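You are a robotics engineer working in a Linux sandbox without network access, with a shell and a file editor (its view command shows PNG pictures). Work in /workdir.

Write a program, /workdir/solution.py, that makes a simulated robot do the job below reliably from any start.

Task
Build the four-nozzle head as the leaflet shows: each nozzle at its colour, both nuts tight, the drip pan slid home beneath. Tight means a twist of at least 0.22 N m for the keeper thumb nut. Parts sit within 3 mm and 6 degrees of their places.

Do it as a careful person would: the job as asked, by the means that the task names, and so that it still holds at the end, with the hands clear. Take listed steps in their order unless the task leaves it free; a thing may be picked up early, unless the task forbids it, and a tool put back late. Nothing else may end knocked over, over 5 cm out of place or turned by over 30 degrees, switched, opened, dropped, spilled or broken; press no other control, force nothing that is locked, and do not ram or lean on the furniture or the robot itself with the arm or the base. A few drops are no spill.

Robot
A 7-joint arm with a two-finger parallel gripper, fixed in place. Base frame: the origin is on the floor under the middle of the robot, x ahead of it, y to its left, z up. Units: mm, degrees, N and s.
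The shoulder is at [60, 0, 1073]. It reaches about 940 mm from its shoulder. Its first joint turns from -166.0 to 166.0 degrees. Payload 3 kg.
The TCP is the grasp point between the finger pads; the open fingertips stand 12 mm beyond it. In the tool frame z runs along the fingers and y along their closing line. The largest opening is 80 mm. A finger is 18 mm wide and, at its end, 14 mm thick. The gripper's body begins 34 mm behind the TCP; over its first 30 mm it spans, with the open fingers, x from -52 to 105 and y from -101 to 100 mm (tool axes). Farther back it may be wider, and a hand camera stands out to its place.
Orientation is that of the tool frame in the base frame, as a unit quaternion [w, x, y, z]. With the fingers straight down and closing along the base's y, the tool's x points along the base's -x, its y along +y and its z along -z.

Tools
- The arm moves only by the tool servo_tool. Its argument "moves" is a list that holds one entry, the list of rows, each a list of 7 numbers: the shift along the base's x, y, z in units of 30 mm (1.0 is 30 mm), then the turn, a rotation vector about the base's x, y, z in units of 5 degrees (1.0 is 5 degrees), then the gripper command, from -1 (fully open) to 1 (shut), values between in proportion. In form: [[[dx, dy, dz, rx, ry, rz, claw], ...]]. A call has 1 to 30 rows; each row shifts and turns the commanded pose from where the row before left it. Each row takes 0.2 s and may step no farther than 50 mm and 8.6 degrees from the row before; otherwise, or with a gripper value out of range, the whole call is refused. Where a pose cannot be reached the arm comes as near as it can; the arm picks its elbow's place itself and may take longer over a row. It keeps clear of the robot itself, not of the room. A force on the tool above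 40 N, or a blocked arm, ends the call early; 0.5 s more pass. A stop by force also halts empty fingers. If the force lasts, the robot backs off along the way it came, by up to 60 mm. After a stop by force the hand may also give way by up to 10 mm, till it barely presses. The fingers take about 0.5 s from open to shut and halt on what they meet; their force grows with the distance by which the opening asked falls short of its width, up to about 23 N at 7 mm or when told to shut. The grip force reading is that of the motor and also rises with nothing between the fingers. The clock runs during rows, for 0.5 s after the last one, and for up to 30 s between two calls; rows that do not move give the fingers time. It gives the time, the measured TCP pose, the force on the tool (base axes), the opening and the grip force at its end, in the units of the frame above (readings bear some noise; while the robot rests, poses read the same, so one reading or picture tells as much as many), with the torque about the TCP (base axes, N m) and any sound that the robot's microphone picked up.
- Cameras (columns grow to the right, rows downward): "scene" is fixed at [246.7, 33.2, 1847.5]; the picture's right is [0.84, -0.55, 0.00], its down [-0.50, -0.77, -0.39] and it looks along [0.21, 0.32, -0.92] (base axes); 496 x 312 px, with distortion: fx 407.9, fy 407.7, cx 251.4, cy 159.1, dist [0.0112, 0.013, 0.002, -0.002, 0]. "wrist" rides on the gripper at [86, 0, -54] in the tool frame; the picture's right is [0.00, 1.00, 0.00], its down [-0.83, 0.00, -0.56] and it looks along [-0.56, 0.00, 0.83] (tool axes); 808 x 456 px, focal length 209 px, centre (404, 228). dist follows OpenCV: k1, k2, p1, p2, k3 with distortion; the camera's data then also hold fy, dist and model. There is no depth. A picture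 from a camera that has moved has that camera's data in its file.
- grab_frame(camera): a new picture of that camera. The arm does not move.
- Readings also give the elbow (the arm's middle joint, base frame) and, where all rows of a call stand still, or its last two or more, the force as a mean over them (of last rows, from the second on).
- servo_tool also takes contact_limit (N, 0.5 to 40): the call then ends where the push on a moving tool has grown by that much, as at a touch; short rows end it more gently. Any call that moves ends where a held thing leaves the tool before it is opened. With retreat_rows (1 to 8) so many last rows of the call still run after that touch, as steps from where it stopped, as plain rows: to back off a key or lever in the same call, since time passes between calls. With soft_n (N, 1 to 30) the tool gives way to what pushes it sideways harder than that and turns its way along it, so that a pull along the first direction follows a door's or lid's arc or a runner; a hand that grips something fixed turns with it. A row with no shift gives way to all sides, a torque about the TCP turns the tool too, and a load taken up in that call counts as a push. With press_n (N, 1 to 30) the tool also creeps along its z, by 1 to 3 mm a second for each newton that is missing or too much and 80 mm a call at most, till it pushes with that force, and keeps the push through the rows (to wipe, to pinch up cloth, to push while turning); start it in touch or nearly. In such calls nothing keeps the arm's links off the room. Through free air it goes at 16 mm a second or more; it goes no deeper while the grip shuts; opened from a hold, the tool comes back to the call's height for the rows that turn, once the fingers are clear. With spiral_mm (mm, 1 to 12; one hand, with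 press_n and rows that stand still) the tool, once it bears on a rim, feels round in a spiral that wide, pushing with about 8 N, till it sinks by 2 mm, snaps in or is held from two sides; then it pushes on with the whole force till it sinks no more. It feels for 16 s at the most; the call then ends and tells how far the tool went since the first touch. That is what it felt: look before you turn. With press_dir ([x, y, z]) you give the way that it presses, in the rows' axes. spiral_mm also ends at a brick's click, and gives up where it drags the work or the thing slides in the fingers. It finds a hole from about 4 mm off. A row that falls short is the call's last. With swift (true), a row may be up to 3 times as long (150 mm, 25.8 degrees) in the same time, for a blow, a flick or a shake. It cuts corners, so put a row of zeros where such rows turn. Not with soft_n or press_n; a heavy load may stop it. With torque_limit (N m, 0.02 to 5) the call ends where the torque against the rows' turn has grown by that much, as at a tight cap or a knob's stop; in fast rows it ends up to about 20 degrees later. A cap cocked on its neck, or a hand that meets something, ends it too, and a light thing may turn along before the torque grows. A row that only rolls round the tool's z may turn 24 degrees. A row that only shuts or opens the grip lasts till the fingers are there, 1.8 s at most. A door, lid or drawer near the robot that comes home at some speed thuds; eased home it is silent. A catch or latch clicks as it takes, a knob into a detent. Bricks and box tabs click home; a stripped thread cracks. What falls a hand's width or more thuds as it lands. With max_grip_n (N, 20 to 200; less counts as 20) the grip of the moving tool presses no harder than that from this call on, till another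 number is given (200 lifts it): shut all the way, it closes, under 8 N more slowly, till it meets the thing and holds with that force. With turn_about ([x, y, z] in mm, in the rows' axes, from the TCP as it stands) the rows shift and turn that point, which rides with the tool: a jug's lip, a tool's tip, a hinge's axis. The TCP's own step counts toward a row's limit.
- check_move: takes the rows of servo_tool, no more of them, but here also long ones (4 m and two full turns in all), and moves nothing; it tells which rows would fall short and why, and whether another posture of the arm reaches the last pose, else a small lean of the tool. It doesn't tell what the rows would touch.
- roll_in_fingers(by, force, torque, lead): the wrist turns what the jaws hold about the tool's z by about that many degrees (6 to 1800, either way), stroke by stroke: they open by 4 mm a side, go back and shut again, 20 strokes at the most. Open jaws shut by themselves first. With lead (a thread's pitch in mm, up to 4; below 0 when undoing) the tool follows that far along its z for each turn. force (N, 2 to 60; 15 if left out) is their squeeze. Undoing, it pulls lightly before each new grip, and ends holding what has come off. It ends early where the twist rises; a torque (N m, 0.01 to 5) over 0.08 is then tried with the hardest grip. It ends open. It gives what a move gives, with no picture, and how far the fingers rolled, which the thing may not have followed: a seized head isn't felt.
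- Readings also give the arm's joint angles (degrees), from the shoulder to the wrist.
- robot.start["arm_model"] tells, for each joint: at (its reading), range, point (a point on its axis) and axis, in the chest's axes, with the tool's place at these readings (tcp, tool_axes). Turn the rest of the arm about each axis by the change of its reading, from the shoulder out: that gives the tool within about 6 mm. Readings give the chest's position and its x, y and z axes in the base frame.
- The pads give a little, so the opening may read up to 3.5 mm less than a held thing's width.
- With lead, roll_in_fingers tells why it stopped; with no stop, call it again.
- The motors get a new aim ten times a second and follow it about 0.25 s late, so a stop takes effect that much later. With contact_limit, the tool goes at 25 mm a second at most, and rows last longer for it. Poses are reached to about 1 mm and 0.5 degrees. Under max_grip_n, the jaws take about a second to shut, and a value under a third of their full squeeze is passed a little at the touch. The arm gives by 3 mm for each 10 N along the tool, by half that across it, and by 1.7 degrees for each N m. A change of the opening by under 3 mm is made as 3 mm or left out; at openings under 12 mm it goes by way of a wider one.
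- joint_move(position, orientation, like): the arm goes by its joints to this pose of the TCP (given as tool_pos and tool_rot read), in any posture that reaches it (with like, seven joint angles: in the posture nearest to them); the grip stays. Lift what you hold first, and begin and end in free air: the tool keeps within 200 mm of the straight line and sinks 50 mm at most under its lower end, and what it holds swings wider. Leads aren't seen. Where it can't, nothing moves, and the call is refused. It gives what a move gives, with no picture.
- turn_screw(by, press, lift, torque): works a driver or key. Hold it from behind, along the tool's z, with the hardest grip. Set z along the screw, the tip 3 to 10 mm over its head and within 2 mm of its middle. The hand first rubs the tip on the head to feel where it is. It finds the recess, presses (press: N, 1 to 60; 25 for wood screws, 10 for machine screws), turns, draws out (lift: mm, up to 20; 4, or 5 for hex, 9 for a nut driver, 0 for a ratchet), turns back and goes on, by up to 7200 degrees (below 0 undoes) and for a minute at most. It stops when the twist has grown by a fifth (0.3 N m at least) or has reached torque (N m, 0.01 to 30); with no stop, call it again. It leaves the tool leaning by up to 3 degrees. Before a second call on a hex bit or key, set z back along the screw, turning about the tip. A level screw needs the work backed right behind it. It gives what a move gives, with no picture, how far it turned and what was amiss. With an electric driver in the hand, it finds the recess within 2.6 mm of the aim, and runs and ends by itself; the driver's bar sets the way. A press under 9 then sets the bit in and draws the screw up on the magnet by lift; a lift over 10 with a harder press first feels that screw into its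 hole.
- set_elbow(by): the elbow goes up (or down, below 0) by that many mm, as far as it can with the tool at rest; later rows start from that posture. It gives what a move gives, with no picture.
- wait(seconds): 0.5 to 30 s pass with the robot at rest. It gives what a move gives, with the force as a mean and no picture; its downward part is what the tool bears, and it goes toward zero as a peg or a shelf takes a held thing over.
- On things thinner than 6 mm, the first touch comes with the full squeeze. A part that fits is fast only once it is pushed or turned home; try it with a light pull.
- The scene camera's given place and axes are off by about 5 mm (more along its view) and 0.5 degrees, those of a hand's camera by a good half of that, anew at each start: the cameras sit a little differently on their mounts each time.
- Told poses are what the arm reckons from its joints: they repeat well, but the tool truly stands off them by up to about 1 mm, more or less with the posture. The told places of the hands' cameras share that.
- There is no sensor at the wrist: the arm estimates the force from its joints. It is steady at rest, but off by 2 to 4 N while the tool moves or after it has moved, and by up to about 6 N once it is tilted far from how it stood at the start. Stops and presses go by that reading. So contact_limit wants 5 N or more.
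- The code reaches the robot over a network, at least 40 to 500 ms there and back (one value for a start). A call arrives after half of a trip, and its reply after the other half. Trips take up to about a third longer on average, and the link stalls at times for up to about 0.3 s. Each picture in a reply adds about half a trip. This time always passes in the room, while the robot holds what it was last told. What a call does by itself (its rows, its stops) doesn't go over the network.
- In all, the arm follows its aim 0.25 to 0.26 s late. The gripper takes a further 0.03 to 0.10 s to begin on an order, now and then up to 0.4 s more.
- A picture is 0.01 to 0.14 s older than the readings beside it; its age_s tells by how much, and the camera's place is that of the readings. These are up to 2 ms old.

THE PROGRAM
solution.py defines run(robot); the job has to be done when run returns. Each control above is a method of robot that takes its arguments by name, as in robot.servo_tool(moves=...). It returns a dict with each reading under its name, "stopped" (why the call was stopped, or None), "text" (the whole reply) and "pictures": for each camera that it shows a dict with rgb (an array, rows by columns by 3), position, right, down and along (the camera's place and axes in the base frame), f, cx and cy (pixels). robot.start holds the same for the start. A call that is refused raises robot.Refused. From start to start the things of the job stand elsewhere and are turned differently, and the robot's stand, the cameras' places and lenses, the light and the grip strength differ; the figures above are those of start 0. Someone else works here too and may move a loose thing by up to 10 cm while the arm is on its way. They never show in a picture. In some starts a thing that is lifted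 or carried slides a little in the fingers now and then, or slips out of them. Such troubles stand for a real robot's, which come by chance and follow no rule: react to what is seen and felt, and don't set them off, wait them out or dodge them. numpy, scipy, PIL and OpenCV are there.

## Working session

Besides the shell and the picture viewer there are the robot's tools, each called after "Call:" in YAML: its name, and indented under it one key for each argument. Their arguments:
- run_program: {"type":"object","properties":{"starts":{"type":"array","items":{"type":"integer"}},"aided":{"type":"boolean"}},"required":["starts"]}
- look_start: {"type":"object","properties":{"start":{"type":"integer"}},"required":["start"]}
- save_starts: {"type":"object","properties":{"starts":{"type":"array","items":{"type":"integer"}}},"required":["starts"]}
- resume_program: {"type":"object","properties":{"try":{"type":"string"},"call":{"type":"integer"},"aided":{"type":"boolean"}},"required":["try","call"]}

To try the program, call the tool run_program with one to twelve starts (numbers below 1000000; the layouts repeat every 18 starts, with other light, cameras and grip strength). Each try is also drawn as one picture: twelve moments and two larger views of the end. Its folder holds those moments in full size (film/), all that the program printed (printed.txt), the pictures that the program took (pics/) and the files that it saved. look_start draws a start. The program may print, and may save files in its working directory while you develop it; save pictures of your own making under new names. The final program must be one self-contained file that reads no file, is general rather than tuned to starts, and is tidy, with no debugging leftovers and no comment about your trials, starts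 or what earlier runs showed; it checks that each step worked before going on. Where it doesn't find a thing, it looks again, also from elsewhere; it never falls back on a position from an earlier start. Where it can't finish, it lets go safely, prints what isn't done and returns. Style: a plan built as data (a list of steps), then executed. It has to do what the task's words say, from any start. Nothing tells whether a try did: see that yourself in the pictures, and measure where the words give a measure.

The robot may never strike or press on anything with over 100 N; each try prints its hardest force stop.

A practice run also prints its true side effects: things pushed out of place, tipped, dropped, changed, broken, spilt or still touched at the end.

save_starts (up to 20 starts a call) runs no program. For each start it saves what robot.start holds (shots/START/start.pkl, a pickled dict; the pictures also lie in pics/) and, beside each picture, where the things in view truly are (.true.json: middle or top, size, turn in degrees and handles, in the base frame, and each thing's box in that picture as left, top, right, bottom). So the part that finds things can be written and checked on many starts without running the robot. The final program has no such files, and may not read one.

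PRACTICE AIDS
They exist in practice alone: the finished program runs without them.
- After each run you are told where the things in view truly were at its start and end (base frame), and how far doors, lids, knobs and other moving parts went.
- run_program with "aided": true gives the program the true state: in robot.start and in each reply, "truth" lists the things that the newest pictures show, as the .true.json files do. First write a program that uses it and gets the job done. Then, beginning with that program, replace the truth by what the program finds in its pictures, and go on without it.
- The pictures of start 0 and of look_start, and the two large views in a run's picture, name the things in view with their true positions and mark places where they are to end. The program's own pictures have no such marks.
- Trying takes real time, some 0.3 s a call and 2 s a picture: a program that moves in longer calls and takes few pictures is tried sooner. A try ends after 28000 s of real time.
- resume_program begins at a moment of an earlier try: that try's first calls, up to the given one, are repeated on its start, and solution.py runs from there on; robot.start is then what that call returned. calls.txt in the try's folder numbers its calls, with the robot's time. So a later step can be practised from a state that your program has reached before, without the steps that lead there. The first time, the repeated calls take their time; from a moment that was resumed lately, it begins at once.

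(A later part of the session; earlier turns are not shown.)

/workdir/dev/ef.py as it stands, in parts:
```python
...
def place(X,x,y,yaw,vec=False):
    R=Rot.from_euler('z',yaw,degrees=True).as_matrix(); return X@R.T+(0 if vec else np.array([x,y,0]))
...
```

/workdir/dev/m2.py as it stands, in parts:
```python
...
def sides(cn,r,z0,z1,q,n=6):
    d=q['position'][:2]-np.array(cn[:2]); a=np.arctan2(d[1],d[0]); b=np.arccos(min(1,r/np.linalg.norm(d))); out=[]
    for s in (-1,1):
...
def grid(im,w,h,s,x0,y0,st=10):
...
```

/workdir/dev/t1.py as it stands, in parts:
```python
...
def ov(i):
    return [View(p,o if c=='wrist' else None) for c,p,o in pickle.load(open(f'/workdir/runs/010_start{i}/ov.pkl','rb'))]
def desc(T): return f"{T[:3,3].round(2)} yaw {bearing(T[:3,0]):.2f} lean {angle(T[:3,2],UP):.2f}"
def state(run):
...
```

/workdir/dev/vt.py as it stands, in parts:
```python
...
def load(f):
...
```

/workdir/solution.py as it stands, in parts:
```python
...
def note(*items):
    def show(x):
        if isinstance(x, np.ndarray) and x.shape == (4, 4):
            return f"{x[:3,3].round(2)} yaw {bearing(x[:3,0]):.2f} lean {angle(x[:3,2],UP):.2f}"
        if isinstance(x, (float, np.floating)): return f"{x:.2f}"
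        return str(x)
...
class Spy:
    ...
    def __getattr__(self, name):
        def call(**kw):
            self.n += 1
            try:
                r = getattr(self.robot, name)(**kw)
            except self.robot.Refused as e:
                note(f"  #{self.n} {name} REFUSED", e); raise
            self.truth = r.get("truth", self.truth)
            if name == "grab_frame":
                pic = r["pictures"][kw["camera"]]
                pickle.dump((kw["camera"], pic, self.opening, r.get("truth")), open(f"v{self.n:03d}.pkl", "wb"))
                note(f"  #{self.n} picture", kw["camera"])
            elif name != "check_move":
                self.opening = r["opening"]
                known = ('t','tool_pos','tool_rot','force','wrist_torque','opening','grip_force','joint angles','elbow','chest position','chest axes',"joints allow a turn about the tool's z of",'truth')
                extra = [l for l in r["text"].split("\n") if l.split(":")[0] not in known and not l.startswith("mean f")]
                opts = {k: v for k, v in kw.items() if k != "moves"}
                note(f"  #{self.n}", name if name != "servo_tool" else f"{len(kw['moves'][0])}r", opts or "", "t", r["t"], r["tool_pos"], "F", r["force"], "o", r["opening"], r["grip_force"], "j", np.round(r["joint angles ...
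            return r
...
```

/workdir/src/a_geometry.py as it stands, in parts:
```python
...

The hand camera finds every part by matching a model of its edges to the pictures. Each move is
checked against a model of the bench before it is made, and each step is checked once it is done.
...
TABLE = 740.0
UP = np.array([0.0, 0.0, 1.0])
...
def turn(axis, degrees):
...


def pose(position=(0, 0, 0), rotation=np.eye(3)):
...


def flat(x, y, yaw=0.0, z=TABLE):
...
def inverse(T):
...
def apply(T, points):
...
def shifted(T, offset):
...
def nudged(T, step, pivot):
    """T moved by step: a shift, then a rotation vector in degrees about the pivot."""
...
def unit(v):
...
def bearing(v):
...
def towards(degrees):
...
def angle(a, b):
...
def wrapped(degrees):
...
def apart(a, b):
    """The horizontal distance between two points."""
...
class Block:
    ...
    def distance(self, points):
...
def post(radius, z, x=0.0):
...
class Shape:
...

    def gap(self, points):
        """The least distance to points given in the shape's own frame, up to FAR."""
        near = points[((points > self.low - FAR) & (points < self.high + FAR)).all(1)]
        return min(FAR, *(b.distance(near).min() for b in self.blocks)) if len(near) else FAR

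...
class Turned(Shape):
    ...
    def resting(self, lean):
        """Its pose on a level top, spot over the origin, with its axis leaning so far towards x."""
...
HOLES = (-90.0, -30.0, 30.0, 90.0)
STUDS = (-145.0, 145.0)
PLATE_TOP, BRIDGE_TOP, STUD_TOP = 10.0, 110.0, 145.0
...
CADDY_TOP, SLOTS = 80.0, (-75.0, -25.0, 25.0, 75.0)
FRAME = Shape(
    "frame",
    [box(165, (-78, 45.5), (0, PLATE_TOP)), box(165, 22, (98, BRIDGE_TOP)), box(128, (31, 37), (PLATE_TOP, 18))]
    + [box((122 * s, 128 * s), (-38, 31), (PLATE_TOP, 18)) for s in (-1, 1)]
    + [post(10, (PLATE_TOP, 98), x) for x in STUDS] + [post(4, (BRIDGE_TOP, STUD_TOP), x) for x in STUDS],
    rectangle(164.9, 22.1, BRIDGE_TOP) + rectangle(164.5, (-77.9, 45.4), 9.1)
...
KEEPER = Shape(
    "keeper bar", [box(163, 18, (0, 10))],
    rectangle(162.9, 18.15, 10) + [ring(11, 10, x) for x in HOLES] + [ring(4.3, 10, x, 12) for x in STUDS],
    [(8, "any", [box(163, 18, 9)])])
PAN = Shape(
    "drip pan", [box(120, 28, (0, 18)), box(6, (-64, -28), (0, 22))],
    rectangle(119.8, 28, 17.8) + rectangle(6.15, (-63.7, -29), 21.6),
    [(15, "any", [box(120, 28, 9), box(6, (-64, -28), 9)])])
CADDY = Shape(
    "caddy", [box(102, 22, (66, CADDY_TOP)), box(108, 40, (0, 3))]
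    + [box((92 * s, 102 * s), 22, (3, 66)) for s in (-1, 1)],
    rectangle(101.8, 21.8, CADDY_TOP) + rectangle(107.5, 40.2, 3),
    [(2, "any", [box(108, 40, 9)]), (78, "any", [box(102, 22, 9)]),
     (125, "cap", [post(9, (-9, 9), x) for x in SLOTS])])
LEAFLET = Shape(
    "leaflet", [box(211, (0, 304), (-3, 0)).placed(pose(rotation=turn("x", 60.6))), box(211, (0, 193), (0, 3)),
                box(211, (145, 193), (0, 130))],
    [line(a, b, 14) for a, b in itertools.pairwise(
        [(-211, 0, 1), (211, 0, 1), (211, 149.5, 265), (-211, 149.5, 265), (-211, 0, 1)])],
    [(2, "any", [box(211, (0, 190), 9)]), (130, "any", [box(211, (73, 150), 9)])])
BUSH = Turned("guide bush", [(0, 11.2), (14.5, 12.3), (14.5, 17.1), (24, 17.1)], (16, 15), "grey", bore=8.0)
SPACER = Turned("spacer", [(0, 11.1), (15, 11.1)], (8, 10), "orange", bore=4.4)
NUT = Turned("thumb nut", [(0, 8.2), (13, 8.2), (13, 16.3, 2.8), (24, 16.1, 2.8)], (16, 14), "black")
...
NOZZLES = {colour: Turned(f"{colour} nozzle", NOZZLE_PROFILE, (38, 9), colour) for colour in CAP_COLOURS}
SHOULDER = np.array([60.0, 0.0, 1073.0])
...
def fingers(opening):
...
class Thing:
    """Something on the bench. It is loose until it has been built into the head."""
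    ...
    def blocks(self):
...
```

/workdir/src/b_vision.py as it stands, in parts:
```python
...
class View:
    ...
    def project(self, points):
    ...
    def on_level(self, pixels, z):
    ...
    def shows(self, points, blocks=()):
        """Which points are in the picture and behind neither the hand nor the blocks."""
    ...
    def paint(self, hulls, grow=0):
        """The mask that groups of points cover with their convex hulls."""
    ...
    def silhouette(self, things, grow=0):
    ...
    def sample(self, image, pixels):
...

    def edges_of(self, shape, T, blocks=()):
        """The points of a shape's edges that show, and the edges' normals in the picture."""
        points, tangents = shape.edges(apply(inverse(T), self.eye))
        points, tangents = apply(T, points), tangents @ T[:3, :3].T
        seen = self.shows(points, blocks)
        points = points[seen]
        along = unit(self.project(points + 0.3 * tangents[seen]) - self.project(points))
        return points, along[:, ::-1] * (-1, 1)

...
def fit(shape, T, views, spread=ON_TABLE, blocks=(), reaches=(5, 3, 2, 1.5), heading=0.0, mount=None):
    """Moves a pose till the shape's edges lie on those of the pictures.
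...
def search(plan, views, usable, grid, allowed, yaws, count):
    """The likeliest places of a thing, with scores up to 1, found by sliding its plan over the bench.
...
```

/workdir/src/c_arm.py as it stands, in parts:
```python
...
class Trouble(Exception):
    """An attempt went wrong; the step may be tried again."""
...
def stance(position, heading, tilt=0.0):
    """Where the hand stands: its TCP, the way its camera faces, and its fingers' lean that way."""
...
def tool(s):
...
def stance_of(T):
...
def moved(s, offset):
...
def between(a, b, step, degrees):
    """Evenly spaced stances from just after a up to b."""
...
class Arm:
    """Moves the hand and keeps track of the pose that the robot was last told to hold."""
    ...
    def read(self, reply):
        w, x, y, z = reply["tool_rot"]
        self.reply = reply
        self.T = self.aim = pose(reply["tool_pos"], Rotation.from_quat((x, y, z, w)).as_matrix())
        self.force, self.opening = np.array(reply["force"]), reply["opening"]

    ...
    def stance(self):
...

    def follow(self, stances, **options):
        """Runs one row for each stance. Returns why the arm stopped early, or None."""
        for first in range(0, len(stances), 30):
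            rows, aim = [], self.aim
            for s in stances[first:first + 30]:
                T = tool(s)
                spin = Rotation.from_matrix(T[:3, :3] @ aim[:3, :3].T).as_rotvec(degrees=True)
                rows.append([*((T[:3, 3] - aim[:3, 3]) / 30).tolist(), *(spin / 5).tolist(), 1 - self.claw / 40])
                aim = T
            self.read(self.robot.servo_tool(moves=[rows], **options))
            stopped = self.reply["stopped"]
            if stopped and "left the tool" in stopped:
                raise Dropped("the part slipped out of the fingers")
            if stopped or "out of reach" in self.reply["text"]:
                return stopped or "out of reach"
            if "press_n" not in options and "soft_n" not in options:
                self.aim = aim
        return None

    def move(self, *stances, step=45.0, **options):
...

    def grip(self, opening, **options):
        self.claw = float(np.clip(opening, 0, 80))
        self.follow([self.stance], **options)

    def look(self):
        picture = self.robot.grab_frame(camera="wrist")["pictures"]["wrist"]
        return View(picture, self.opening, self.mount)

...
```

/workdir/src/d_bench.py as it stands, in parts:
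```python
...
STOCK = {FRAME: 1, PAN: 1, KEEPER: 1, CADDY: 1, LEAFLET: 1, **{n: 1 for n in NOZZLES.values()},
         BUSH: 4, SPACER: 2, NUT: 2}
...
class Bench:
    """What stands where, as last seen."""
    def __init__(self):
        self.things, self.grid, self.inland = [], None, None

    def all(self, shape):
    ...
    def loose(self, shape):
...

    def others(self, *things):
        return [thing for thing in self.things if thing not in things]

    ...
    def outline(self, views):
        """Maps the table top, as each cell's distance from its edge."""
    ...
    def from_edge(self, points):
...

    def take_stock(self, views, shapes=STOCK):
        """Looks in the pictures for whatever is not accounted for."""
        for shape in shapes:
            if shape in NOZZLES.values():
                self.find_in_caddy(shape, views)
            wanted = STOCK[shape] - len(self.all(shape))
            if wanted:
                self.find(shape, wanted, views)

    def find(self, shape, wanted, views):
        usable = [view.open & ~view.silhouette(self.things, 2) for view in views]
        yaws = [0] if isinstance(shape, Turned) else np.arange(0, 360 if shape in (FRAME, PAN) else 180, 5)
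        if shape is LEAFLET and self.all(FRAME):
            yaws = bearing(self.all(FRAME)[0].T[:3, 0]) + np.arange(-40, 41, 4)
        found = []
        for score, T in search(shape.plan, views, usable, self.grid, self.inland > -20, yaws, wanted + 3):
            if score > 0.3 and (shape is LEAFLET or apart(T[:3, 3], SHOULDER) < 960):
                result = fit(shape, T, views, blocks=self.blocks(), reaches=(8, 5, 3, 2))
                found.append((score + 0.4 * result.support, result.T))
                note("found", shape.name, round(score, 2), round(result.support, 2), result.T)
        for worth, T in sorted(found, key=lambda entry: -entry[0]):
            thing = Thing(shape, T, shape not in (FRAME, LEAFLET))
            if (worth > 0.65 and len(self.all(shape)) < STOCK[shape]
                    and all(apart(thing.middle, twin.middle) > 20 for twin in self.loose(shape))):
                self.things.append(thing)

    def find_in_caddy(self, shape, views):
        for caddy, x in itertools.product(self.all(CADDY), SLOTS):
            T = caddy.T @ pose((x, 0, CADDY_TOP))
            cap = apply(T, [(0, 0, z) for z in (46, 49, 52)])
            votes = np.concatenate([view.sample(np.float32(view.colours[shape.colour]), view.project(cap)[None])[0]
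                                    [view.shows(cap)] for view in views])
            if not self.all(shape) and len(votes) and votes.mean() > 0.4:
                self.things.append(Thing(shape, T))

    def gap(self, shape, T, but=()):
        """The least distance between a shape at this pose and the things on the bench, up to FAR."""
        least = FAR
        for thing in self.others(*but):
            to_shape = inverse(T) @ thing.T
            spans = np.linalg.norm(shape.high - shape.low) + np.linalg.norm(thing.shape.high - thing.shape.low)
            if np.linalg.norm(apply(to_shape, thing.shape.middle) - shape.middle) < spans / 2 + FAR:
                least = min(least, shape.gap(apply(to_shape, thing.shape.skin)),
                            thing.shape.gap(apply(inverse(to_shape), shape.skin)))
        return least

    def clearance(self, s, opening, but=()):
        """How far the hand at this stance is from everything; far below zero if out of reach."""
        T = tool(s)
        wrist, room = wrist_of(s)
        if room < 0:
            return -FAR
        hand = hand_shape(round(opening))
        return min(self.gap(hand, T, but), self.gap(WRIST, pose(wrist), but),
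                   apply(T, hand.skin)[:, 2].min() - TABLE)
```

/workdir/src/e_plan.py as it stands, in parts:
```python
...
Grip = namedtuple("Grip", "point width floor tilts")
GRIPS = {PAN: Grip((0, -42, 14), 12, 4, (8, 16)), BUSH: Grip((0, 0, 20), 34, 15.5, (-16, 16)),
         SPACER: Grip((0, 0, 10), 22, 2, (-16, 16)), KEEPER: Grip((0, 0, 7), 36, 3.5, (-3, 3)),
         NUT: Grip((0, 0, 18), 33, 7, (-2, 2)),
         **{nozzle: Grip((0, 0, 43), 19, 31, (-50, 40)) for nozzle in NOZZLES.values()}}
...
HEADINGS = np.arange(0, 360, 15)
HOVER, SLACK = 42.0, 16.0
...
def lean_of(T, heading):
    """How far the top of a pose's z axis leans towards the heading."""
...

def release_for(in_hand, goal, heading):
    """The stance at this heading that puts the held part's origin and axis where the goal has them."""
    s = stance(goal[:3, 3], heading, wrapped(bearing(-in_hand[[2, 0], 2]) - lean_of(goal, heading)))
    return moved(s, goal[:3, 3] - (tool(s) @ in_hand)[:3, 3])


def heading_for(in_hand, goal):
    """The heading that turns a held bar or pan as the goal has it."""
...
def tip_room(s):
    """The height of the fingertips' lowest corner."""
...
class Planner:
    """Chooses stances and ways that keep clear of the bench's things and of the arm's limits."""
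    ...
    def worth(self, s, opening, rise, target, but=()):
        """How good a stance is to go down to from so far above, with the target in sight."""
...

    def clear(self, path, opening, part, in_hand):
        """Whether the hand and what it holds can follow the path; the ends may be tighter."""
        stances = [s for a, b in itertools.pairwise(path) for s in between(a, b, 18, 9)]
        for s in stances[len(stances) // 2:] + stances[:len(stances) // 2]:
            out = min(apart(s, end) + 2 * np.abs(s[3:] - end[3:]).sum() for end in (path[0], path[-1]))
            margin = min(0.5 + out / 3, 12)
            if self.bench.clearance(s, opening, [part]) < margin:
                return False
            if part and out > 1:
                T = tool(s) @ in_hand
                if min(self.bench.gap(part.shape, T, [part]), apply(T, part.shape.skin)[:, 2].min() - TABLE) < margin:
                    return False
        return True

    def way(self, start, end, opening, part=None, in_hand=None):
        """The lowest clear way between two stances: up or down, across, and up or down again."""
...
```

```bash
cd /workdir; sed -i 's/bore=8.0)/bore=8.3)/' src/a_geometry.py
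python - <<'E'
p='src/d_bench.py'; s=open(p).read()
s=s.replace('''        self.things, self.grid, self.inland = [], None, None
''','''        self.things, self.lost, self.grid, self.inland = [], [], None, None
''')
s=s.replace('''    def others(self''','''    def missing(self):
        return [shape for shape, count in STOCK.items() if len(self.all(shape)) < count]

    def others(self''')
a=s.index("    def take_stock"); b=s.index("    def find(self")
s=s[:a]+'''    def lose(self, thing):
        """Strikes a thing off, and notes where to begin looking for it."""
        if thing in self.things:
            self.things.remove(thing)
        self.lost.append(thing)

    def strike_off(self, views):
        """Loses the loose things in whose place the pictures show bare mat. Returns whether any."""
        gone = []
        for thing in self.things:
            core = apply(thing.T, thing.shape.core)
            for view in views:
                seen = core[view.shows(core) & (np.linalg.norm(core - view.eye, axis=1) < 420)]
                if thing.loose and thing not in gone and len(seen) > len(core) / 3:
                    if view.share("mat", seen) > 0.55:
                        note("gone", thing.shape.name, thing.T, view.share("mat", seen))
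                        gone.append(thing)
        for thing in gone:
            self.lose(thing)
        return bool(gone)

    def take_stock(self, views, shapes=STOCK, fallen=False):
        """Looks in the pictures for whatever is not accounted for, if need be in any resting pose."""
        for shape in shapes:
            if shape in NOZZLES.values():
                self.find_in_caddy(shape, views)
            if shape in self.missing():
                if isinstance(shape, Turned) and (fallen or shape in NOZZLES.values()):
                    self.find_fallen(shape, views)
                else:
                    self.find(shape, STOCK[shape] - len(self.all(shape)), views)
        self.lost = [thing for thing in self.lost if thing.shape in self.missing()]

'''+s[b:]
a=s.index("    def find_in_caddy"); b=s.index("    def gap(self")
s=s[:a]+'''    def find_in_caddy(self, shape, views):
        for caddy, x in itertools.product(self.all(CADDY), SLOTS):
            T = caddy.T @ pose((x, 0, CADDY_TOP))
            cap = apply(T, [(0, 0, z) for z in (46, 49, 52)])
            shares = [view.share(shape.colour, cap) for view in views if view.shows(cap).all()]
            if not self.all(shape) and shares and np.mean(shares) > 0.4:
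                self.things.append(Thing(shape, T))

    def level_at(self, point):
        """The height of the table, or of the frame's plate where that lies under the point."""
        plate = self.all(FRAME)[0].blocks[0]
        return TABLE + PLATE_TOP * (plate.distance(np.r_[point[:2], TABLE + 5]) < 0)

    def find_fallen(self, shape, views):
        """Finds a round part by its colour, and then the resting pose that fits the pictures best."""
        alike = [t for t in self.things if shape is BUSH or t.shape.colour == shape.colour]
        usable = [view.open & ~view.silhouette(alike, 2) for view in views]
        plan = [(13, shape.colour, [post(shape.spot[1], (-9, 9))])]
        for score, spot in search(plan, views, usable, self.grid, self.inland > -20, [0], 3):
            if score > 0.15 and shape in self.missing():
                spot[2, 3] = self.level_at(spot[:3, 3])
                poses = [spot @ flat(0, 0, yaw, 0) @ shape.resting(lean) for lean in shape.leans()
                         for yaw in ((0, 24, 48) if lean in (0, 180) else range(0, 360, 15))]
                poses.sort(key=lambda T: -self.overlap(Thing(shape, T), views, usable))
                fits = [fit(shape, T, views, (8, 8, 1, 0, 0, 15), self.blocks(), (8, 5, 3, 2, 1.5)) for T in poses[:8]]
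                worths = [f.support + self.overlap(Thing(shape, f.T), views, usable) for f in fits]
                best = fits[int(np.argmax(worths))]
                note("fallen", shape.name, score, best.T, best.support, best.count, np.array(worths))
                if best.support > 0.4 and max(worths) > 0.95:
                    self.things.append(Thing(shape, best.T))

    @staticmethod
    def overlap(thing, views, usable):
        """How well a thing's outline and the patch that it stands on in the pictures agree, up to 1."""
        shared = either = 0
        for view, ok in zip(views, usable):
            drawn = view.silhouette([thing])
            around_it = view.paint([apply(thing.T, thing.shape.skin)], 12) & ok
            patch = view.colours[thing.shape.colour] | view.colours["any"] & drawn
            shared += np.count_nonzero(drawn & patch & around_it)
            either += np.count_nonzero((drawn | patch) & around_it)
        return shared / max(either, 1)

    def free_spots(self, near, room, but):
        """Places within easy reach with so much bare table around them, the nearest first."""
        points = self.grid[::6, ::6].reshape(-1, 3) + (TABLE + 8) * UP
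        reach = np.hypot(*(points - SHOULDER)[:, :2].T)
        points = points[(reach > 380) & (reach < 690) & (self.from_edge(points) > 70)]
        gaps = np.min([block.distance(points + h * UP) - h / 2 for block in self.blocks(but) for h in (0, 90)], 0)
        gaps = np.minimum(gaps, self.from_edge(points))
        cost = np.hypot(*(points - near)[:, :2].T) + 12 * np.maximum(room - gaps, 0)
        spots = []
        for point in points[np.argsort(cost)]:
            if len(spots) < 4 and all(apart(point, spot) > 60 for spot in spots):
                spots.append(point)
        return spots

'''+s[b:]
open(p,'w').write(s)

p='src/b_vision.py'; s=open(p).read()
s=s.replace('''    def edges_of(self''','''    def share(self, colour, points):
        """The share of the points at which the picture shows this colour."""
        return float(self.sample(np.float32(self.colours[colour]), self.project(points)[None]).mean())

    def edges_of(self''')
open(p,'w').write(s)

p='src/c_arm.py'; s=open(p).read()
s=s.replace('''    def follow(self''','''    def call(self, control, **arguments):
        try:
            self.read(getattr(self.robot, control)(**arguments))
        except self.robot.Refused as refusal:
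            raise Trouble(f"the robot refused a move: {refusal}") from refusal
        return self.reply["stopped"]

    def follow(self''')
s=s.replace('''            self.read(self.robot.servo_tool(moves=[rows], **options))
            stopped = self.reply["stopped"]
''','''            stopped = self.call("servo_tool", moves=[rows], **options)
''')
s=s.replace('''            if "press_n" not in options and "soft_n" not in options:
                self.aim = aim
''','''            if "press_n" not in options:
                self.aim = aim
''')
s=s.replace('''    def grip(self, opening, **options):
        self.claw = float(np.clip(opening, 0, 80))
        self.follow([self.stance], **options)
''','''    def rise(self, height):
        self.move(moved(self.stance, height * UP), step=18)

    def settle(self, s):
        """Goes to a stance slowly, and makes up for what the arm still stands off it."""
        self.move(s, step=8)
        error = s[:3] - self.T[:3, 3]
        if 0.35 < np.linalg.norm(error) < 2.5:
            self.aim = shifted(self.aim, -error)
            self.move(s, step=8)

    def advance(self, s, way):
        """Goes gently to a stance, and along the way a little past it, till the hand bears on something.

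        Returns how far short of the stance that was.
        """
        if not self.follow(between(self.stance, moved(s, -1.5 * way), 8, 5), contact_limit=12):
            free, lag = self.force, self.aim[:3, 3] - self.T[:3, 3]
            for depth in (0.5, 2.0, 3.5, 5.0):
                self.move(moved(s, depth * way), step=2)
                note("advance", depth, (self.aim[:3, 3] - self.T[:3, 3]) @ way, lag @ way, (free - self.force) @ way)
                if (self.aim[:3, 3] - self.T[:3, 3]) @ way > 1.0 or (free - self.force) @ way > 5:
                    break
        return float((s[:3] - self.T[:3, 3]) @ way)

    def ease(self):
        """Takes the load off whatever the hand bears on."""
        self.move(np.r_[self.T[:3, 3], self.stance[3:]], step=3)

    def grip(self, opening):
        self.claw = float(np.clip(opening, 0, 80))
        self.follow([self.stance])
''')
open(p,'w').write(s)

p='src/e_plan.py'; s=open(p).read()
s=s.replace("NUT: Grip((0, 0, 18), 33, 7, (-2, 2))","NUT: Grip((0, 0, 24), 33, 12, (-2, 2))")
s=s.replace('''    def clear(self, path''','''    def resting_places(self, part):
        """Lists of places on the table from which a part is easier to build in, the best list first."""
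        shape = part.shape
        room = 130 if shape in (PAN, KEEPER) else 100 if shape in NOZZLES.values() else 55
        spots = [(*spot[:2], bearing(spot - SHOULDER)) for spot in self.bench.free_spots(part.middle, room, part)]
        if isinstance(shape, Turned):
            lean = angle(part.T[:3, 2], UP)
            lying = min(shape.leans()[shape.leans()[0] == 0:-1], key=lambda resting: abs(resting - lean))
            leans = [lying] if shape in NOZZLES.values() else [0, 14] + [97] * (lean > 110) + [lying] * (lean > 30)
            lists = [[(flat(x, y, azimuth + turned + side) @ shape.resting(lean), azimuth + turned)
                      for x, y, azimuth in spots for turned in (0, 180, 45, -45, 90, -90, 135)
                      for side in ((0, 180) if lean else (0,))] for lean in leans]
        else:
            turns = (-90, -60, -120, -30, 0, -150, 30) if shape is PAN else range(0, 360, 30)
            lists = [[(flat(x, y, azimuth + turned), None) for x, y, azimuth in spots for turned in turns]]
        return [[(goal, heading) for goal, heading in places if self.bench.gap(shape, goal, [part]) > 18
                 and self.bench.from_edge(apply(goal, shape.skin)).min() > 10] for places in lists]

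    def clear(self, path''')
open(p,'w').write(s)
E
cat > src/f_job.py <<'E'
# ---------------------------------------------------------------- finding and handling the parts

OVERVIEW = 1100.0
SURE = 0.42
MARK = (-15.0, -22.0, 103.5)
MARK_TINTS = {"red": (-0.9, 0.0), "yellow": (-0.15, 1.0), "green": (0.8, 0.45), "blue": (0.6, -0.8)}


def around(radius, azimuth, z):
    """A point at this distance and bearing from the shoulder."""
    return (SHOULDER + radius * towards(azimuth)) * (1, 1, 0) + z * UP


class Hands:
    """Finds, fetches and sets down the parts."""

    def __init__(self, robot):
        self.arm, self.bench = Arm(robot), Bench()
        self.planner = Planner(self.bench)
        self.part, self.in_hand = None, None

    @property
    def frame(self):
        return self.bench.all(FRAME)[0]

    @property
    def facing(self):
        return bearing(self.frame.T[:3, 1])

    def travel(self, s):
        self.arm.move(*self.planner.way(self.arm.stance, s, self.arm.opening, self.part, self.in_hand))

    def views_from(self, stances):
        """A picture from each stance, or from as little above it as leaves the hand clear."""
        views = []
        for s in stances:
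            free = [t for t in (moved(s, h * UP) for h in range(0, 140, 20)) if self.bench.clearance(t, 80) > 15]
            if free:
                self.arm.claw = 80.0
                self.travel(free[0])
                views.append(self.arm.look())
        return views

    def overviews(self):
        """Stances from which the bench is seen from above to both sides of the frame."""
        azimuth = bearing(self.frame.middle - SHOULDER)
        radius = min(apart(self.frame.middle, SHOULDER) + 40, 670)
        return [stance(around(radius, azimuth + side * 8, OVERVIEW - 10), azimuth + side * 70, -15) for side in (-1, 1)]

    def about(self, point, height):
        """Stances from which a place on the bench is seen from three sides."""
        azimuth = bearing(point - SHOULDER)
        middle = around(np.clip(apart(point, SHOULDER), 390, 720), azimuth, TABLE + height)
        return [stance(middle - 30 * towards(azimuth + turned), azimuth + turned, -8) for turned in (-75, 15, 105)]

    def facing_frame(self, places):
        return [stance(apply(self.frame.T, at), self.facing + turned, tilt) for at, turned, tilt in places]

    def survey(self):
        """Finds everything on the bench, and how the hand camera sits on its mount."""
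        arm, bench = self.arm, self.bench
        scene = arm.scene()
        mat = scene.on_level(np.argwhere(scene.colours["mat"])[::7, ::-1], TABLE) - SHOULDER
        middle = bearing(unit(mat[np.hypot(mat[:, 0], mat[:, 1]) < 850]).sum(0))
        arm.move(np.r_[arm.stance[:2], OVERVIEW, arm.stance[3:]])
        bench.things, views = [], []
        for offsets in ((18, -18), (-55, 55)):
            if not bench.things:
                views += self.views_from(stance(around(450, middle + a, OVERVIEW), middle + a, -8) for a in offsets)
                bench.outline(views)
                bench.take_stock(views, [FRAME])
        if not bench.things:
            raise Trouble("the frame is not in sight")
        views += self.views_from(self.overviews())
        bench.things = []
        bench.take_stock(views, [shape for shape in STOCK if shape not in NOZZLES.values()])
        for nozzle in NOZZLES.values():
            bench.find_in_caddy(nozzle, views)
        if FRAME in bench.missing():
            raise Trouble("the frame is not in sight")
        frame = self.frame
        close = self.views_from(self.facing_frame((
            ((60, 0, 200), 70, -10), ((0, 20, 250), 0, -25), ((-60, 0, 200), -70, -10), ((0, 10, 180), 0, 0))))
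        result = fit(FRAME, frame.T, views + close, (10, 10, 1, 0, 0, 5), bench.blocks(frame),
                     (10, 6, 4, 3, 2, 1.5, 1.5), mount=arm.mount)
        note("frame", result.T, result.support, arm.mount[:3, 3])
        if result.support < 0.5:
            raise Trouble("the frame is not seen clearly")
        frame.T = result.T
        bench.things = [frame]
        bench.take_stock(views)
        for t in bench.things: note(t.shape.name, t.T)
        self.restock()

    def read_marks(self):
        """The hole for each colour, from the marks on the front of the bridge."""
        for at in ((0, -85, 110), (25, -75, 130), (-25, -70, 150)):
            for view in self.views_from(self.facing_frame([(at, 0, 8)])):
                tints = np.array([view.tint(apply(self.frame.T, np.add(MARK, (x, 0, 0))),
                                            apply(self.frame.T, np.add(MARK, (x + 25, 0, 0)))) for x in HOLES])
                likeness = unit(tints) @ unit(np.array(list(MARK_TINTS.values()))).T
                colours = [list(MARK_TINTS)[i] for i in likeness.argmax(1)]
                note("marks", colours, tints.ravel())
                if len(set(colours)) == len(HOLES) and np.linalg.norm(tints, axis=1).min() > 0.25:
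                    return dict(zip(colours, HOLES))
        raise Trouble("the colour marks can't be read")

    def restock(self):
        """Looks for whatever is missing: where it was last, then farther and farther about."""
        bench = self.bench
        azimuth = bearing(self.frame.middle - SHOULDER)
        rounds = [self.about(thing.middle, height) for height in (190, 300) for thing in bench.lost]
        rounds += [self.about(around(600, azimuth + turned, 0), 300) for turned in (-35, 0, 35)]
        for stances in rounds:
            if set(bench.missing()) - {LEAFLET, CADDY}:
                views = self.views_from(stances)
                bench.strike_off(views)
                bench.take_stock(views, fallen=True)

    def refit(self, part, views, spread, reaches=(8, 5, 3, 2, 1.5)):
        """Corrects a part's pose from the pictures, which have to show it there."""
        result = fit(part.shape, part.T, views, spread, self.bench.blocks(part), reaches)
        note("refit", part.shape.name, result.T, result.support, result.count, "by", result.T[:3, 3] - part.T[:3, 3])
        if result.support < SURE:
            self.bench.lose(part)
            raise Trouble(f"the {part.shape.name} is not where it was")
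        part.T = result.T

    def pick(self, part, grasp):
        """Takes a part, aiming the grasp anew from each closer look, and lifts it."""
        arm, grip, planned = self.arm, GRIPS[part.shape], part.T
        upright = isinstance(part.shape, Turned) and abs(part.T[2, 2]) > 0.97
        spin = 0 if upright and part.shape is not NUT else 30
        arm.claw = grip.width + SLACK + 14
        self.travel(moved(grasp, HOVER * UP))
        views = [arm.look()]
        if self.bench.strike_off(views):
            raise Trouble("something on the bench has been moved")
        self.refit(part, views, (10, 10, 0.5, 0, 0, spin))
        if upright:
            grasp = moved(grasp, part.T[:3, 3] - planned[:3, 3])
        else:
            grasp = stance_of(part.T @ inverse(planned) @ tool(grasp))
        arm.claw = grip.width + SLACK
        arm.move(moved(grasp, (HOVER - 6) * UP), moved(grasp, 8 * UP), step=15)
        arm.settle(grasp)
        views.append(arm.look())
        self.refit(part, views, (2, 2, 1, 0, 0, spin / 5), (3, 2, 1.5))
        arm.grip(0)
        note("gripped", arm.opening, (inverse(views[-1].tool) @ part.T)[:3, 3], arm.T[:3, 3] - views[-1].tool[:3, 3])
        if not grip.width - 7 < arm.opening < grip.width + 3:
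            self.bench.lose(part)
            raise Trouble(f"the fingers missed the {part.shape.name}")
        self.part, self.in_hand = part, centred(inverse(views[-1].tool) @ part.T, part.shape)
        arm.rise(86 if part.shape in NOZZLES.values() and upright else 36)

    def check_hold(self, view):
        """Measures how the part sits in the fingers. Returns whether it has slid."""
        shape, held, heading = self.part.shape, view.tool @ self.in_hand, self.arm.stance[3]
        best = fit(shape, held, [view], (2, 0.5, 3, 0, 4, 0), reaches=(4, 3, 2, 1.5), heading=heading)
        first = best
        for drop, pitch in itertools.product((0, 5, 10), (0, -8, 8, -18, 18)) if best.support < 0.6 else ():
            guess = nudged(held, np.r_[-drop * UP, pitch * view.tool[:3, 1]], view.tool[:3, 3])
            other = fit(shape, guess, [view], (4, 0.5, 4, 0, 6, 0), heading=heading)
            if other.support > max(best.support, first.support + 0.08):
                best = other
        slide = np.abs(apply(best.T, shape.skin) - apply(held, shape.skin)).max()
        note("hold", (inverse(view.tool) @ best.T)[:3, 3], self.in_hand[:3, 3], lean_of(best.T, heading) - lean_of(held, heading), first.support, best.support, best.count, "slide", slide)
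        if best.support < SURE:
            raise Trouble(f"the {shape.name} can't be made out in the fingers")
        if slide > 1.2:
            self.in_hand = centred(inverse(view.tool) @ best.T, shape)
        return slide > 3

    def release(self):
        """Opens the fingers from the part and lifts them off it."""
        part = self.part
        self.arm.ease()
        part.T = self.arm.T @ self.in_hand
        self.arm.grip(GRIPS[part.shape].width + 10)
        self.part = None
        self.arm.rise(HOVER)
        return part

    def set_down(self, goal, heading):
        """Puts the held part on the table."""
        self.travel(moved(release_for(self.in_hand, goal, heading), HOVER * UP))
        view = self.arm.look()
        if self.bench.strike_off([view], self.part):
            raise Trouble("something on the bench has been moved")
        self.check_hold(view)
        s = release_for(self.in_hand, goal, heading)
        s[2] += max(0.0, TABLE + 1 - tip_room(s))
        self.arm.move(moved(s, 14 * UP), step=15)
        self.arm.advance(s, -UP)
        part = self.release()
        if 5 < angle(goal[:3, 2], UP):
            self.bench.lose(part)
            self.restock()
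        else:
            part.T = pose((*part.T[:2, 3], TABLE), turn("z", bearing(part.T[:3, 0])))

    def fetch(self, shape, places, rise):
        """Takes a part so that it can be built in at one of the places. Returns that place.

        One that lies out of reach or the wrong way for that is first set down in a better place.
        """
        for _ in range(5):
            self.restock()
            parts = sorted(self.bench.loose(shape), key=lambda part: apart(part.middle, self.arm.T[:3, 3]))
            if not parts:
                raise Trouble(f"no {shape.name} is in sight")
            for part in parts:
                if carry := self.planner.carry(part, places, rise, True):
                    self.pick(part, carry.grasp)
                    return carry.goal, carry.heading
            relays = ((part, self.planner.carry(part, spots, HOVER, False))
                      for part in parts for spots in self.planner.resting_places(part) if spots)
            part, carry = next((relay for relay in relays if relay[1]), (None, None))
            if not carry:
                break
            self.pick(part, carry.grasp)
            self.set_down(carry.goal, carry.heading)
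        raise Trouble(f"the {shape.name} lies where the fingers can't take it")

    def back_off(self):
        """Lifts the hand out of a tight place."""
        self.arm.ease()
        for _ in range(4):
            if self.bench.clearance(self.arm.stance, self.arm.opening, [self.part]) < 14:
                self.arm.follow(between(self.arm.stance, moved(self.arm.stance, 25 * UP), 12, 5))

    def let_go(self):
        """Sets down whatever the fingers still hold on a free spot, and backs off."""
        part = self.part
        if part and self.arm.opening < GRIPS[part.shape].width - 9:
            part.T, self.part = self.arm.T @ self.in_hand, None
            self.bench.lose(part)
        elif part:
            part.T = self.arm.T @ self.in_hand
            self.arm.rise(86 if part.shape in NOZZLES.values() else 40)
            for goal, heading in itertools.chain(*self.planner.resting_places(part)):
                heading = heading_for(self.in_hand, goal) if heading is None else heading
                s = moved(release_for(self.in_hand, goal, heading), 4 * UP)
                if abs(s[4]) < 55 and self.planner.worth(s, self.arm.opening + 10, HOVER, goal[:3, 3], [part]) > -np.inf:
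                    return self.set_down(goal, heading)
            raise Trouble(f"there is no place to set the {part.shape.name} down")
        else:
            self.arm.grip(max(self.arm.claw, self.arm.opening + 10))
        self.back_off()


E
cat > src/g_build.py <<'E'
# ---------------------------------------------------------------- building the head

# seat: the part's pose on the frame. entry: how far above its seat it begins to fit.
Step = namedtuple("Step", "title action shape seat entry")
ATTEMPTS = 8
THREAD_PITCH, TIGHT = 1.25, 0.35
PAN_ENTRY, HANDLE_END = -56.0, -64.0


class Builder(Hands):
    """Carries out the steps and checks each of them."""

    def line_up(self, seat, heading, rise):
        """Holds the part so far over its seat, measuring both from there. Returns the stance at the seat."""
        frame = self.frame.T
        for _ in range(4):
            s = release_for(self.in_hand, frame @ seat, heading)
            self.travel(moved(s, rise * UP))
            view = self.arm.look()
            slid = self.check_hold(view)
            self.part.T = view.tool @ self.in_hand
            near = fit(FRAME, frame, [view], (2, 2, 1, 0, 0, 0.3), self.bench.blocks(self.frame), (3, 2, 1.5))
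            note("near", (inverse(self.frame.T) @ near.T)[:3, 3], near.support, near.count)
            if near.support > SURE:
                frame = near.T
            s = release_for(self.in_hand, frame @ seat, heading)
            if min(self.bench.clearance(moved(s, h * UP), self.arm.opening + 6, [self.part]) for h in (2, 20, rise)) < -1:
                break
            if not slid:
                return s
        raise Trouble(f"the {self.part.shape.name} has slid too far in the fingers")

    def take_for(self, step, seat):
        """Fetches the step's part, unless it is still in hand. Returns its seat and the hand's heading there."""
        goal = self.frame.T @ seat
        if isinstance(step.shape, Turned):
            places = [(goal, self.facing + turned) for turned in sorted(wrapped(HEADINGS), key=abs)]
        else:
            places = [(goal @ flat(0, 0, turned, 0), None) for turned in ((0,) if step.shape is PAN else (0, 180))]
        goal, heading = self.fetch(step.shape, places, step.entry + 12)
        return inverse(self.frame.T) @ goal, heading

    def lower_in(self, step, seat, heading, slack):
        """Lowers the held part onto its seat. Where it catches, it is lined up again and felt in."""
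        for feel in (False, False, True):
            s = self.line_up(seat, heading, step.entry + 12)
            self.arm.settle(moved(s, (step.entry + 3) * UP))
            short = self.arm.advance(s, -UP)
            if short > slack and feel:
                self.arm.follow([self.arm.stance] * 5, press_n=8, spiral_mm=4, press_dir=[0, 0, -1])
                short = self.arm.advance(np.r_[self.arm.T[:2, 3], s[2:]], -UP)
            note("short", short)
            if short < slack:
                return
            self.arm.move(np.r_[self.arm.stance[:2], s[2] + step.entry + 12, s[3:]], step=12)
        raise Trouble(f"the {step.shape.name} does not go into its place")

    def seated(self, step, views):
        """Whether the pictures show the step's part in its place."""
        seat = self.frame.T @ step.seat
        others = self.bench.blocks(*(t for t in self.bench.all(step.shape) if apart(t.T[:3, 3], seat[:3, 3]) < 30))
        spin = 30 if step.shape is NUT else 0 if isinstance(step.shape, Turned) else 1
        result = max((fit(step.shape, seat @ flat(0, 0, turned, 0), views, (2, 2, 3, 0, 0, spin), others, (5, 3, 2, 1.5))
                      for turned in ((0, 24, 48) if step.shape is NUT else (0,))), key=lambda found: found.support)
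        off = (inverse(seat) @ result.T)[:3, 3]
        note("seated", step.shape.name, off, result.support, result.count)
        return result.support > SURE and result.count > 15 and np.linalg.norm(off) < 2.5

    def accept(self, step, part, views):
        """Books a part as built in, if the pictures, or else a second look, show it in its place."""
        self.bench.things.remove(part)
        if not self.seated(step, views) and not self.seated(step, self.look_at(step)):
            self.bench.lose(part)
            raise Trouble(f"the {step.shape.name} is not seen in its place")
        self.bench.things.append(Thing(step.shape, self.frame.T @ step.seat, loose=False))

    def look_at(self, step):
        x, y, z = step.seat[:3, 3] + step.shape.high * UP
        at, tilt = ((x, -90, 90), 0) if step.shape is PAN else ((x, -10, z + 35), 0)
        return self.views_from(self.facing_frame([(at, turned, tilt) for turned in (-25, 25)]))

    def insert(self, step):
        self.lower_in(step, *self.take_for(step, step.seat), slack=2.2)
        self.accept(step, self.release(), [self.arm.look()])

    def slide_in(self, step):
        """Sets the pan between its rails, slides it in by its handle and pushes it the last of the way."""
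        arm, inward = self.arm, self.frame.T[:3, 1]
        self.lower_in(step, *self.take_for(step, pose((0, PAN_ENTRY, PLATE_TOP))), slack=2.5)
        arm.ease()
        start = moved(arm.stance, 0.3 * UP)
        travel = max(d for d in range(0, 46, 2) if d == 0 or
                     self.bench.clearance(moved(start, d * inward + 4 * UP), 24, [self.part]) > 4)
        arm.move(moved(start, travel * inward), step=5, contact_limit=15)
        pan = self.part
        pan.T = arm.T @ self.in_hand
        arm.grip(24)
        self.part = None
        end = apply(pan.T, (0, HANDLE_END, 0))
        pushing = stance(end * (1, 1, 0) + (TABLE + PLATE_TOP + 18) * UP - 10.6 * inward, self.facing, 8)
        arm.move(moved(arm.stance, -10 * inward), moved(pushing, -8 * inward), step=10)
        arm.grip(0)
        left = (apply(self.frame.T @ step.seat, (0, HANDLE_END, 0)) - end) @ inward
        short = arm.advance(moved(pushing, left * inward), inward)
        note("pan", travel, left, short)
        pan.T = shifted(pan.T, (left - short) * inward)
        arm.move(moved(arm.stance, -18 * inward), moved(arm.stance, 45 * UP - 22 * inward), step=12)
        arm.grip(60)
        self.accept(step, pan, [arm.look()])

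    def screw_on(self, step):
        """Sets a nut on its stud and rolls it down till it is tight."""
        arm = self.arm
        self.lower_in(step._replace(entry=2), *self.take_for(step, shifted(step.seat, 8 * UP)), slack=3.5)
        nut, rolled = self.part, 0.0
        nut.T, self.part = self.frame.T @ step.seat, None
        while not arm.call("roll_in_fingers", by=720, force=15, torque=TIGHT, lead=THREAD_PITCH):
            rolled += arm.reply["fingers rolled"]
            if rolled > 3600:
                break
        tight = "torque asked for" in (arm.reply["stopped"] or "")
        arm.claw = arm.opening
        arm.rise(HOVER)
        if not tight:
            self.bench.lose(nut)
            raise Trouble("the thumb nut does not get tight")
        self.accept(step, nut, [arm.look()])

    def persist(self, action, *arguments):
        """Tries an action again and again, setting things right after each trouble."""
        for attempt in range(ATTEMPTS):
            try:
                if attempt:
                    self.let_go()
                return action(*arguments)
            except Trouble as trouble:
                print(f"Trouble: {trouble}")
                note("TROUBLE", trouble)
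                last = trouble
        raise last

    def carry_out(self, step):
        """Does a step, unless a part that was let go of too early turns out to be in its place."""
        seat = self.frame.T @ step.seat
        for part in self.bench.lost:
            if part.shape is step.shape and apart(part.T[:3, 3], seat[:3, 3]) < 25 and step.shape is not NUT:
                if self.seated(step, self.look_at(step)):
                    self.bench.lost.remove(part)
                    self.bench.things.append(Thing(step.shape, seat, loose=False))
                    return
        step.action(self, step)

    def stand_clear(self):
        self.arm.claw = self.arm.claw if self.part else 80.0
        azimuth = bearing(self.arm.T[:3, 3] - SHOULDER)
        self.travel(stance(around(400, azimuth, OVERVIEW - 40), azimuth))


def make_plan(holes, colours):
    """The leaflet's steps, given the hole of each colour and the order in which to take the nozzles."""
    return [
        Step("slide the drip pan home", Builder.slide_in, PAN, pose((0, 3, PLATE_TOP)), 9),
        *(Step(f"seat guide bush {i}", Builder.insert, BUSH, pose((x, 0, 96)), 14) for i, x in enumerate(HOLES, 1)),
        *(Step(f"put the {colour} nozzle in at its mark", Builder.insert, NOZZLES[colour], pose((holes[colour], 0, 120)), 72)
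          for colour in colours),
        *(Step(f"put spacer {i} on its stud", Builder.insert, SPACER, pose((x, 0, BRIDGE_TOP)), 35)
          for i, x in enumerate(STUDS, 1)),
        Step("lay the keeper bar over the nozzles", Builder.insert, KEEPER, pose((0, 0, 125)), 51),
        *(Step(f"screw thumb nut {i} tight", Builder.screw_on, NUT, pose((x, 0, 135)), 10) for i, x in enumerate(STUDS, 1)),
    ]


def run(robot):
    builder, steps = Builder(robot), None
    try:
        builder.persist(builder.survey)
        holes = builder.persist(builder.read_marks)
        reach = {thing.shape: apart(thing.middle, SHOULDER) for thing in builder.bench.things}
        steps = make_plan(holes, sorted(holes, key=lambda colour: reach.get(NOZZLES[colour], np.inf)))
        while steps:
            note("STEP", steps[0].title); checkpoint(builder, holes, steps)
            builder.persist(builder.carry_out, steps[0])
            print(f"Done: {steps.pop(0).title}")
    except Trouble as trouble:
        print(f"Stopped: {trouble}")
        print("Not done:", "; ".join(step.title for step in steps) if steps else "the whole job")
    for action in (builder.let_go, builder.stand_clear):
        try:
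            action()
        except Trouble as trouble:
            print(f"Trouble in clearing away: {trouble}")
E
python - <<'E'
p='/workdir/src/b_vision.py'; s=open(p).read()
s=s.replace('''    def edges_of(self''','''    def tint(self, point, beside):
        """The logarithms of green over red and green over blue at a point, less those of a grey beside it."""
        red, green, blue = np.log(self.sample(self.image, self.project([[point, beside]]))[0].T + 6)
        return -np.diff([green - red, green - blue])[:, 0]

    def edges_of(self''')
open(p,'w').write(s)
p='/workdir/src/d_bench.py'; s=open(p).read()
s=s.replace("def strike_off(self, views):","def strike_off(self, views, but=None):").replace('''        gone = []
        for thing in self.things:''','''        gone = []
        for thing in self.others(but):''')
open(p,'w').write(s)
p='/workdir/src/e_plan.py'; s=open(p).read()
s=s.replace('''def release_for''','''def centred(in_hand, shape):
    """A part's pose in the hand once the pads have closed on it, which squares it up between them."""
    T = in_hand.copy()
    if not isinstance(shape, Turned):
        across = T[:3, 0 if shape is PAN else 1]
        square = Rotation.align_vectors([(0, np.sign(across[1]), 0)], [across])[0].as_matrix()
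    else:
        square = Rotation.align_vectors([T[:3, 2] * (1, 0, 1)], [T[:3, 2]])[0].as_matrix()
    T = pose(rotation=square) @ T
    T[1, 3] = 0.0
    return T


def release_for''')
open(p,'w').write(s)
E
cat > dev/harness.py <<'E'


# ================================================================ development harness
import pickle, time
np.set_printoptions(suppress=True, precision=2, linewidth=170)
LOG = open("log.txt", "w"); T0 = time.process_time()
def note(*items):
    def show(x):
        if isinstance(x, np.ndarray) and x.shape == (4, 4):
            return f"{x[:3,3].round(2)} yaw {bearing(x[:3,0]):.2f} lean {angle(x[:3,2],UP):.2f}"
        if isinstance(x, (float, np.floating)): return f"{x:.2f}"
        return str(x)
    print(*map(show, items), file=LOG, flush=True)
class Spy:
    def __init__(self, robot):
        self.robot, self.start, self.Refused, self.n, self.pics, self.opening = robot, robot.start, robot.Refused, 0, 0, robot.start["opening"]
        self.truth = None
    def __getattr__(self, name):
        def call(**kw):
            self.n += 1
            try:
                r = getattr(self.robot, name)(**kw)
            except self.robot.Refused as e:
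                note(f"  #{self.n} {name} REFUSED", e); raise
            self.truth = r.get("truth", self.truth)
            if name == "grab_frame":
                pic = r["pictures"][kw["camera"]]
                pickle.dump((kw["camera"], pic, self.opening, r.get("truth")), open(f"v{self.n:03d}.pkl", "wb"))
                note(f"  #{self.n} picture", kw["camera"])
            elif name != "check_move":
                self.opening = r["opening"]
                known = ('t','tool_pos','tool_rot','force','wrist_torque','opening','grip_force','joint angles','elbow','chest position','chest axes',"joints allow a turn about the tool's z of",'truth')
                extra = [l for l in r["text"].split("\n") if l.split(":")[0] not in known and not l.startswith("mean f")]
                opts = {k: v for k, v in kw.items() if k != "moves"}
                note(f"  #{self.n}", name if name != "servo_tool" else f"{len(kw['moves'][0])}r", opts or "", "t", r["t"], r["tool_pos"], "F", r["force"], "o", r["opening"], r["grip_force"], "j", np.round(r["joint angles"]).astype(int)[[2,3,4,5,6]], *extra)
            return r
        return call
def checkpoint(H, holes, steps):
    n = H.arm.robot.n
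    note("  checkpoint", n, "cpu", time.process_time() - T0)
    pack = lambda things: [(t.shape.name, t.T, t.loose) for t in things]
    pickle.dump((pack(H.bench.things), H.arm.mount, H.bench.grid, H.bench.inland, n, holes, [s.title for s in steps], pack(H.bench.lost)), open(f'state{n:03d}.pkl', 'wb'))
def load_state(H, path):
    th, mount, H.bench.grid, H.bench.inland, n, holes, titles, lost = pickle.load(open('/workdir/runs/' + path + '.pkl', 'rb'))
    names = {s.name: s for s in STOCK}
    H.bench.things = [Thing(names[k], T, l) for k, T, l in th]; H.arm.mount = mount; H.arm.claw = H.arm.opening
    H.bench.lost = [Thing(names[k], T, l) for k, T, l in lost]
    plan = {s.title: s for s in make_plan(holes, list(holes))}
    return holes, [plan[t] for t in titles]
_run = run
def run(robot):
    _run(Spy(robot))
def resume(robot, path, count=99):
    H = Builder(Spy(robot)); holes, steps = load_state(H, path)
    for step in steps[:count]:
        note("STEP", step.title); checkpoint(H, holes, steps[steps.index(step):] if False else [s for s in steps[[t.title for t in steps].index(step.title):]])
        H.persist(H.carry_out, step); print("Done:", step.title)
E
cat > dev/mk.sh <<'E'
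# mk.sh [state [count]]: builds the development program
cd /workdir; cat src/*.py dev/harness.py > solution.py
if [ -n "$1" ]; then printf 'def run(robot):\n    resume(robot, "%s", %s)\n' "$1" "${2:-99}" >> solution.py; fi
python -m pyflakes solution.py 2>/dev/null; python -m py_compile solution.py
E
sh dev/mk.sh; cat > tmp/q.py <<'E'
exec(open('dev/t1.py').read())
b,m=state('012_start1'); P=Planner(b); F=b.all(FRAME)[0]
for sh in (PAN,KEEPER,BUSH,NUT):
    t=time.time(); part=b.loose(sh)[0]; L=P.resting_places(part); print(sh.name,[len(l) for l in L],time.time()-t)
    c=P.carry(part,L[0],HOVER,False); print(c.grasp,desc(c.goal),c.heading,time.time()-t)
part=b.loose(PAN)[0]; c=P.carry(part,[(F.T@pose((0,-56,10)),None)],21,True); print(c)
ih=inverse(tool(c.grasp))@part.T; print(ih,centred(ih,PAN))
E
python tmp/q.py
```

```text
drip pan [13] 0.015659093856811523
[ 375.41 -233.04  754.23   16.57    0.  ] [ 441.64 -472.7   740.  ] yaw -141.08 lean 0.00 -51.084093239966855 0.057367563247680664
keeper bar [18] 0.030569791793823242
[405.15 236.32 753.65  86.68   0.  ] [441.64 487.3  740.  ] yaw 51.93 lean 0.00 51.93256784606672 0.053469181060791016
guide bush [28, 56] 0.03806424140930176
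[683.05 -55.39 759.93  24.92   0.  ] [681.64 -64.7  740.  ] yaw 39.06 lean 0.00 39.05766516250813 0.38021326065063477
thumb nut [28, 56] 0.025896310806274414
[ 597.   -404.29  764.01  -36.98    0.  ] [ 585.64 -424.7   740.  ] yaw -38.94 lean 0.00 -38.93731945334204 0.21044397354125977
Carry(grasp=array([ 374.99, -233.17,  757.37,   16.57,    8.  ]), goal=array([[ -0.  ,   1.  ,   0.  , 503.99],
       [ -1.  ,  -0.  ,   0.  , 100.34],
       [  0.  ,   0.  ,   1.  , 749.78],
       [  0.  ,   0.  ,   0.  ,   1.  ]]), heading=np.float64(-0.01316381521770893))
[[  0.    -0.99  -0.14 -39.64]
 [ -1.    -0.     0.    -0.  ]
 [ -0.     0.14  -0.99  22.88]
 [  0.     0.     0.     1.  ]] [[ -0.    -0.99  -0.14 -39.64]
 [ -1.     0.     0.     0.  ]
 [  0.     0.14  -0.99  22.88]
 [  0.     0.     0.     1.  ]]
```

Call:
run_program:
  starts: [1]
  aided: true

```text
start 1: the program ran to its end; ended at 853 s after 313 calls; force stops 0; side effects: none; picture: runs/018_start1/film.png
truly, at the start (base frame, mm): drip pan middle [398.0, -227.0, 751.0], turned -73.0 degrees; guide bush middle [762.0, -224.0, 752.0], turned 75.0 degrees; yellow trial nozzle middle [609.0, 368.0, 812.0], turned -111.0 degrees; guide bush middle [625.0, -344.0, 752.0], turned -15.0 degrees; red trial nozzle middle [645.0, 461.0, 812.0], turned -111.0 degrees; guide bush middle [683.0, -56.0, 752.0], turned -130.0 degrees; green trial nozzle middle [591.0, 321.0, 812.0], turned -111.0 degrees; guide bush middle [553.0, -250.0, 752.0], turned 24.0 degrees; blue trial nozzle middle [627.0, 415.0, 812.0], turned -111.0 degrees; keeper bar middle [405.0, 236.0, 745.0], turned -93.0 degrees; orange spacer middle [424.0, 35.0, 748.0], turned -170.0 degrees; orange spacer middle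 [419.0, -44.0, 748.0], turned 89.0 degrees; keeper thumb nut middle [726.0, -152.0, 752.0], turned -164.0 degrees; keeper thumb nut middle [598.0, -406.0, 752.0], turned 170.0 degrees
truly, at the end (base frame, mm): drip pan middle [543.0, 100.0, 761.0], turned -90.0 degrees; guide bush middle [560.0, 70.0, 848.0], turned 90.0 degrees; yellow trial nozzle middle [560.0, 190.0, 852.0], turned -130.0 degrees; guide bush middle [559.0, 11.0, 848.0], turned 15.0 degrees; red trial nozzle middle [560.0, 130.0, 852.0], turned -135.0 degrees; guide bush middle [560.0, 190.0, 848.0], turned -155.0 degrees; green trial nozzle middle [559.0, 70.0, 852.0], turned -142.0 degrees; guide bush middle [560.0, 130.0, 848.0], turned 66.0 degrees; blue trial nozzle middle [559.0, 11.0, 852.0], turned -148.0 degrees; keeper bar middle [560.0, 100.0, 870.0], turned -90.0 degrees; keeper thumb nut middle [560.0, 245.0, 887.0], turned -142.0 degrees; keeper thumb nut middle [560.0, -45.0, 887.0], turned -171.0 degrees
Done: slide the drip pan home
Done: seat guide bush 1
Done: seat guide bush 2
Done: seat guide bush 3
Done: seat guide bush 4
Done: put the green nozzle in at its mark
Done: put the yellow nozzle in at its mark
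Done: put the blue nozzle in at its mark
Done: put the red nozzle in at its mark
Done: put spacer 1 on its stud
Done: put spacer 2 on its stud
Done: lay the keeper bar over the nozzles
Done: screw thumb nut 1 tight
Done: screw thumb nut 2 tight
```

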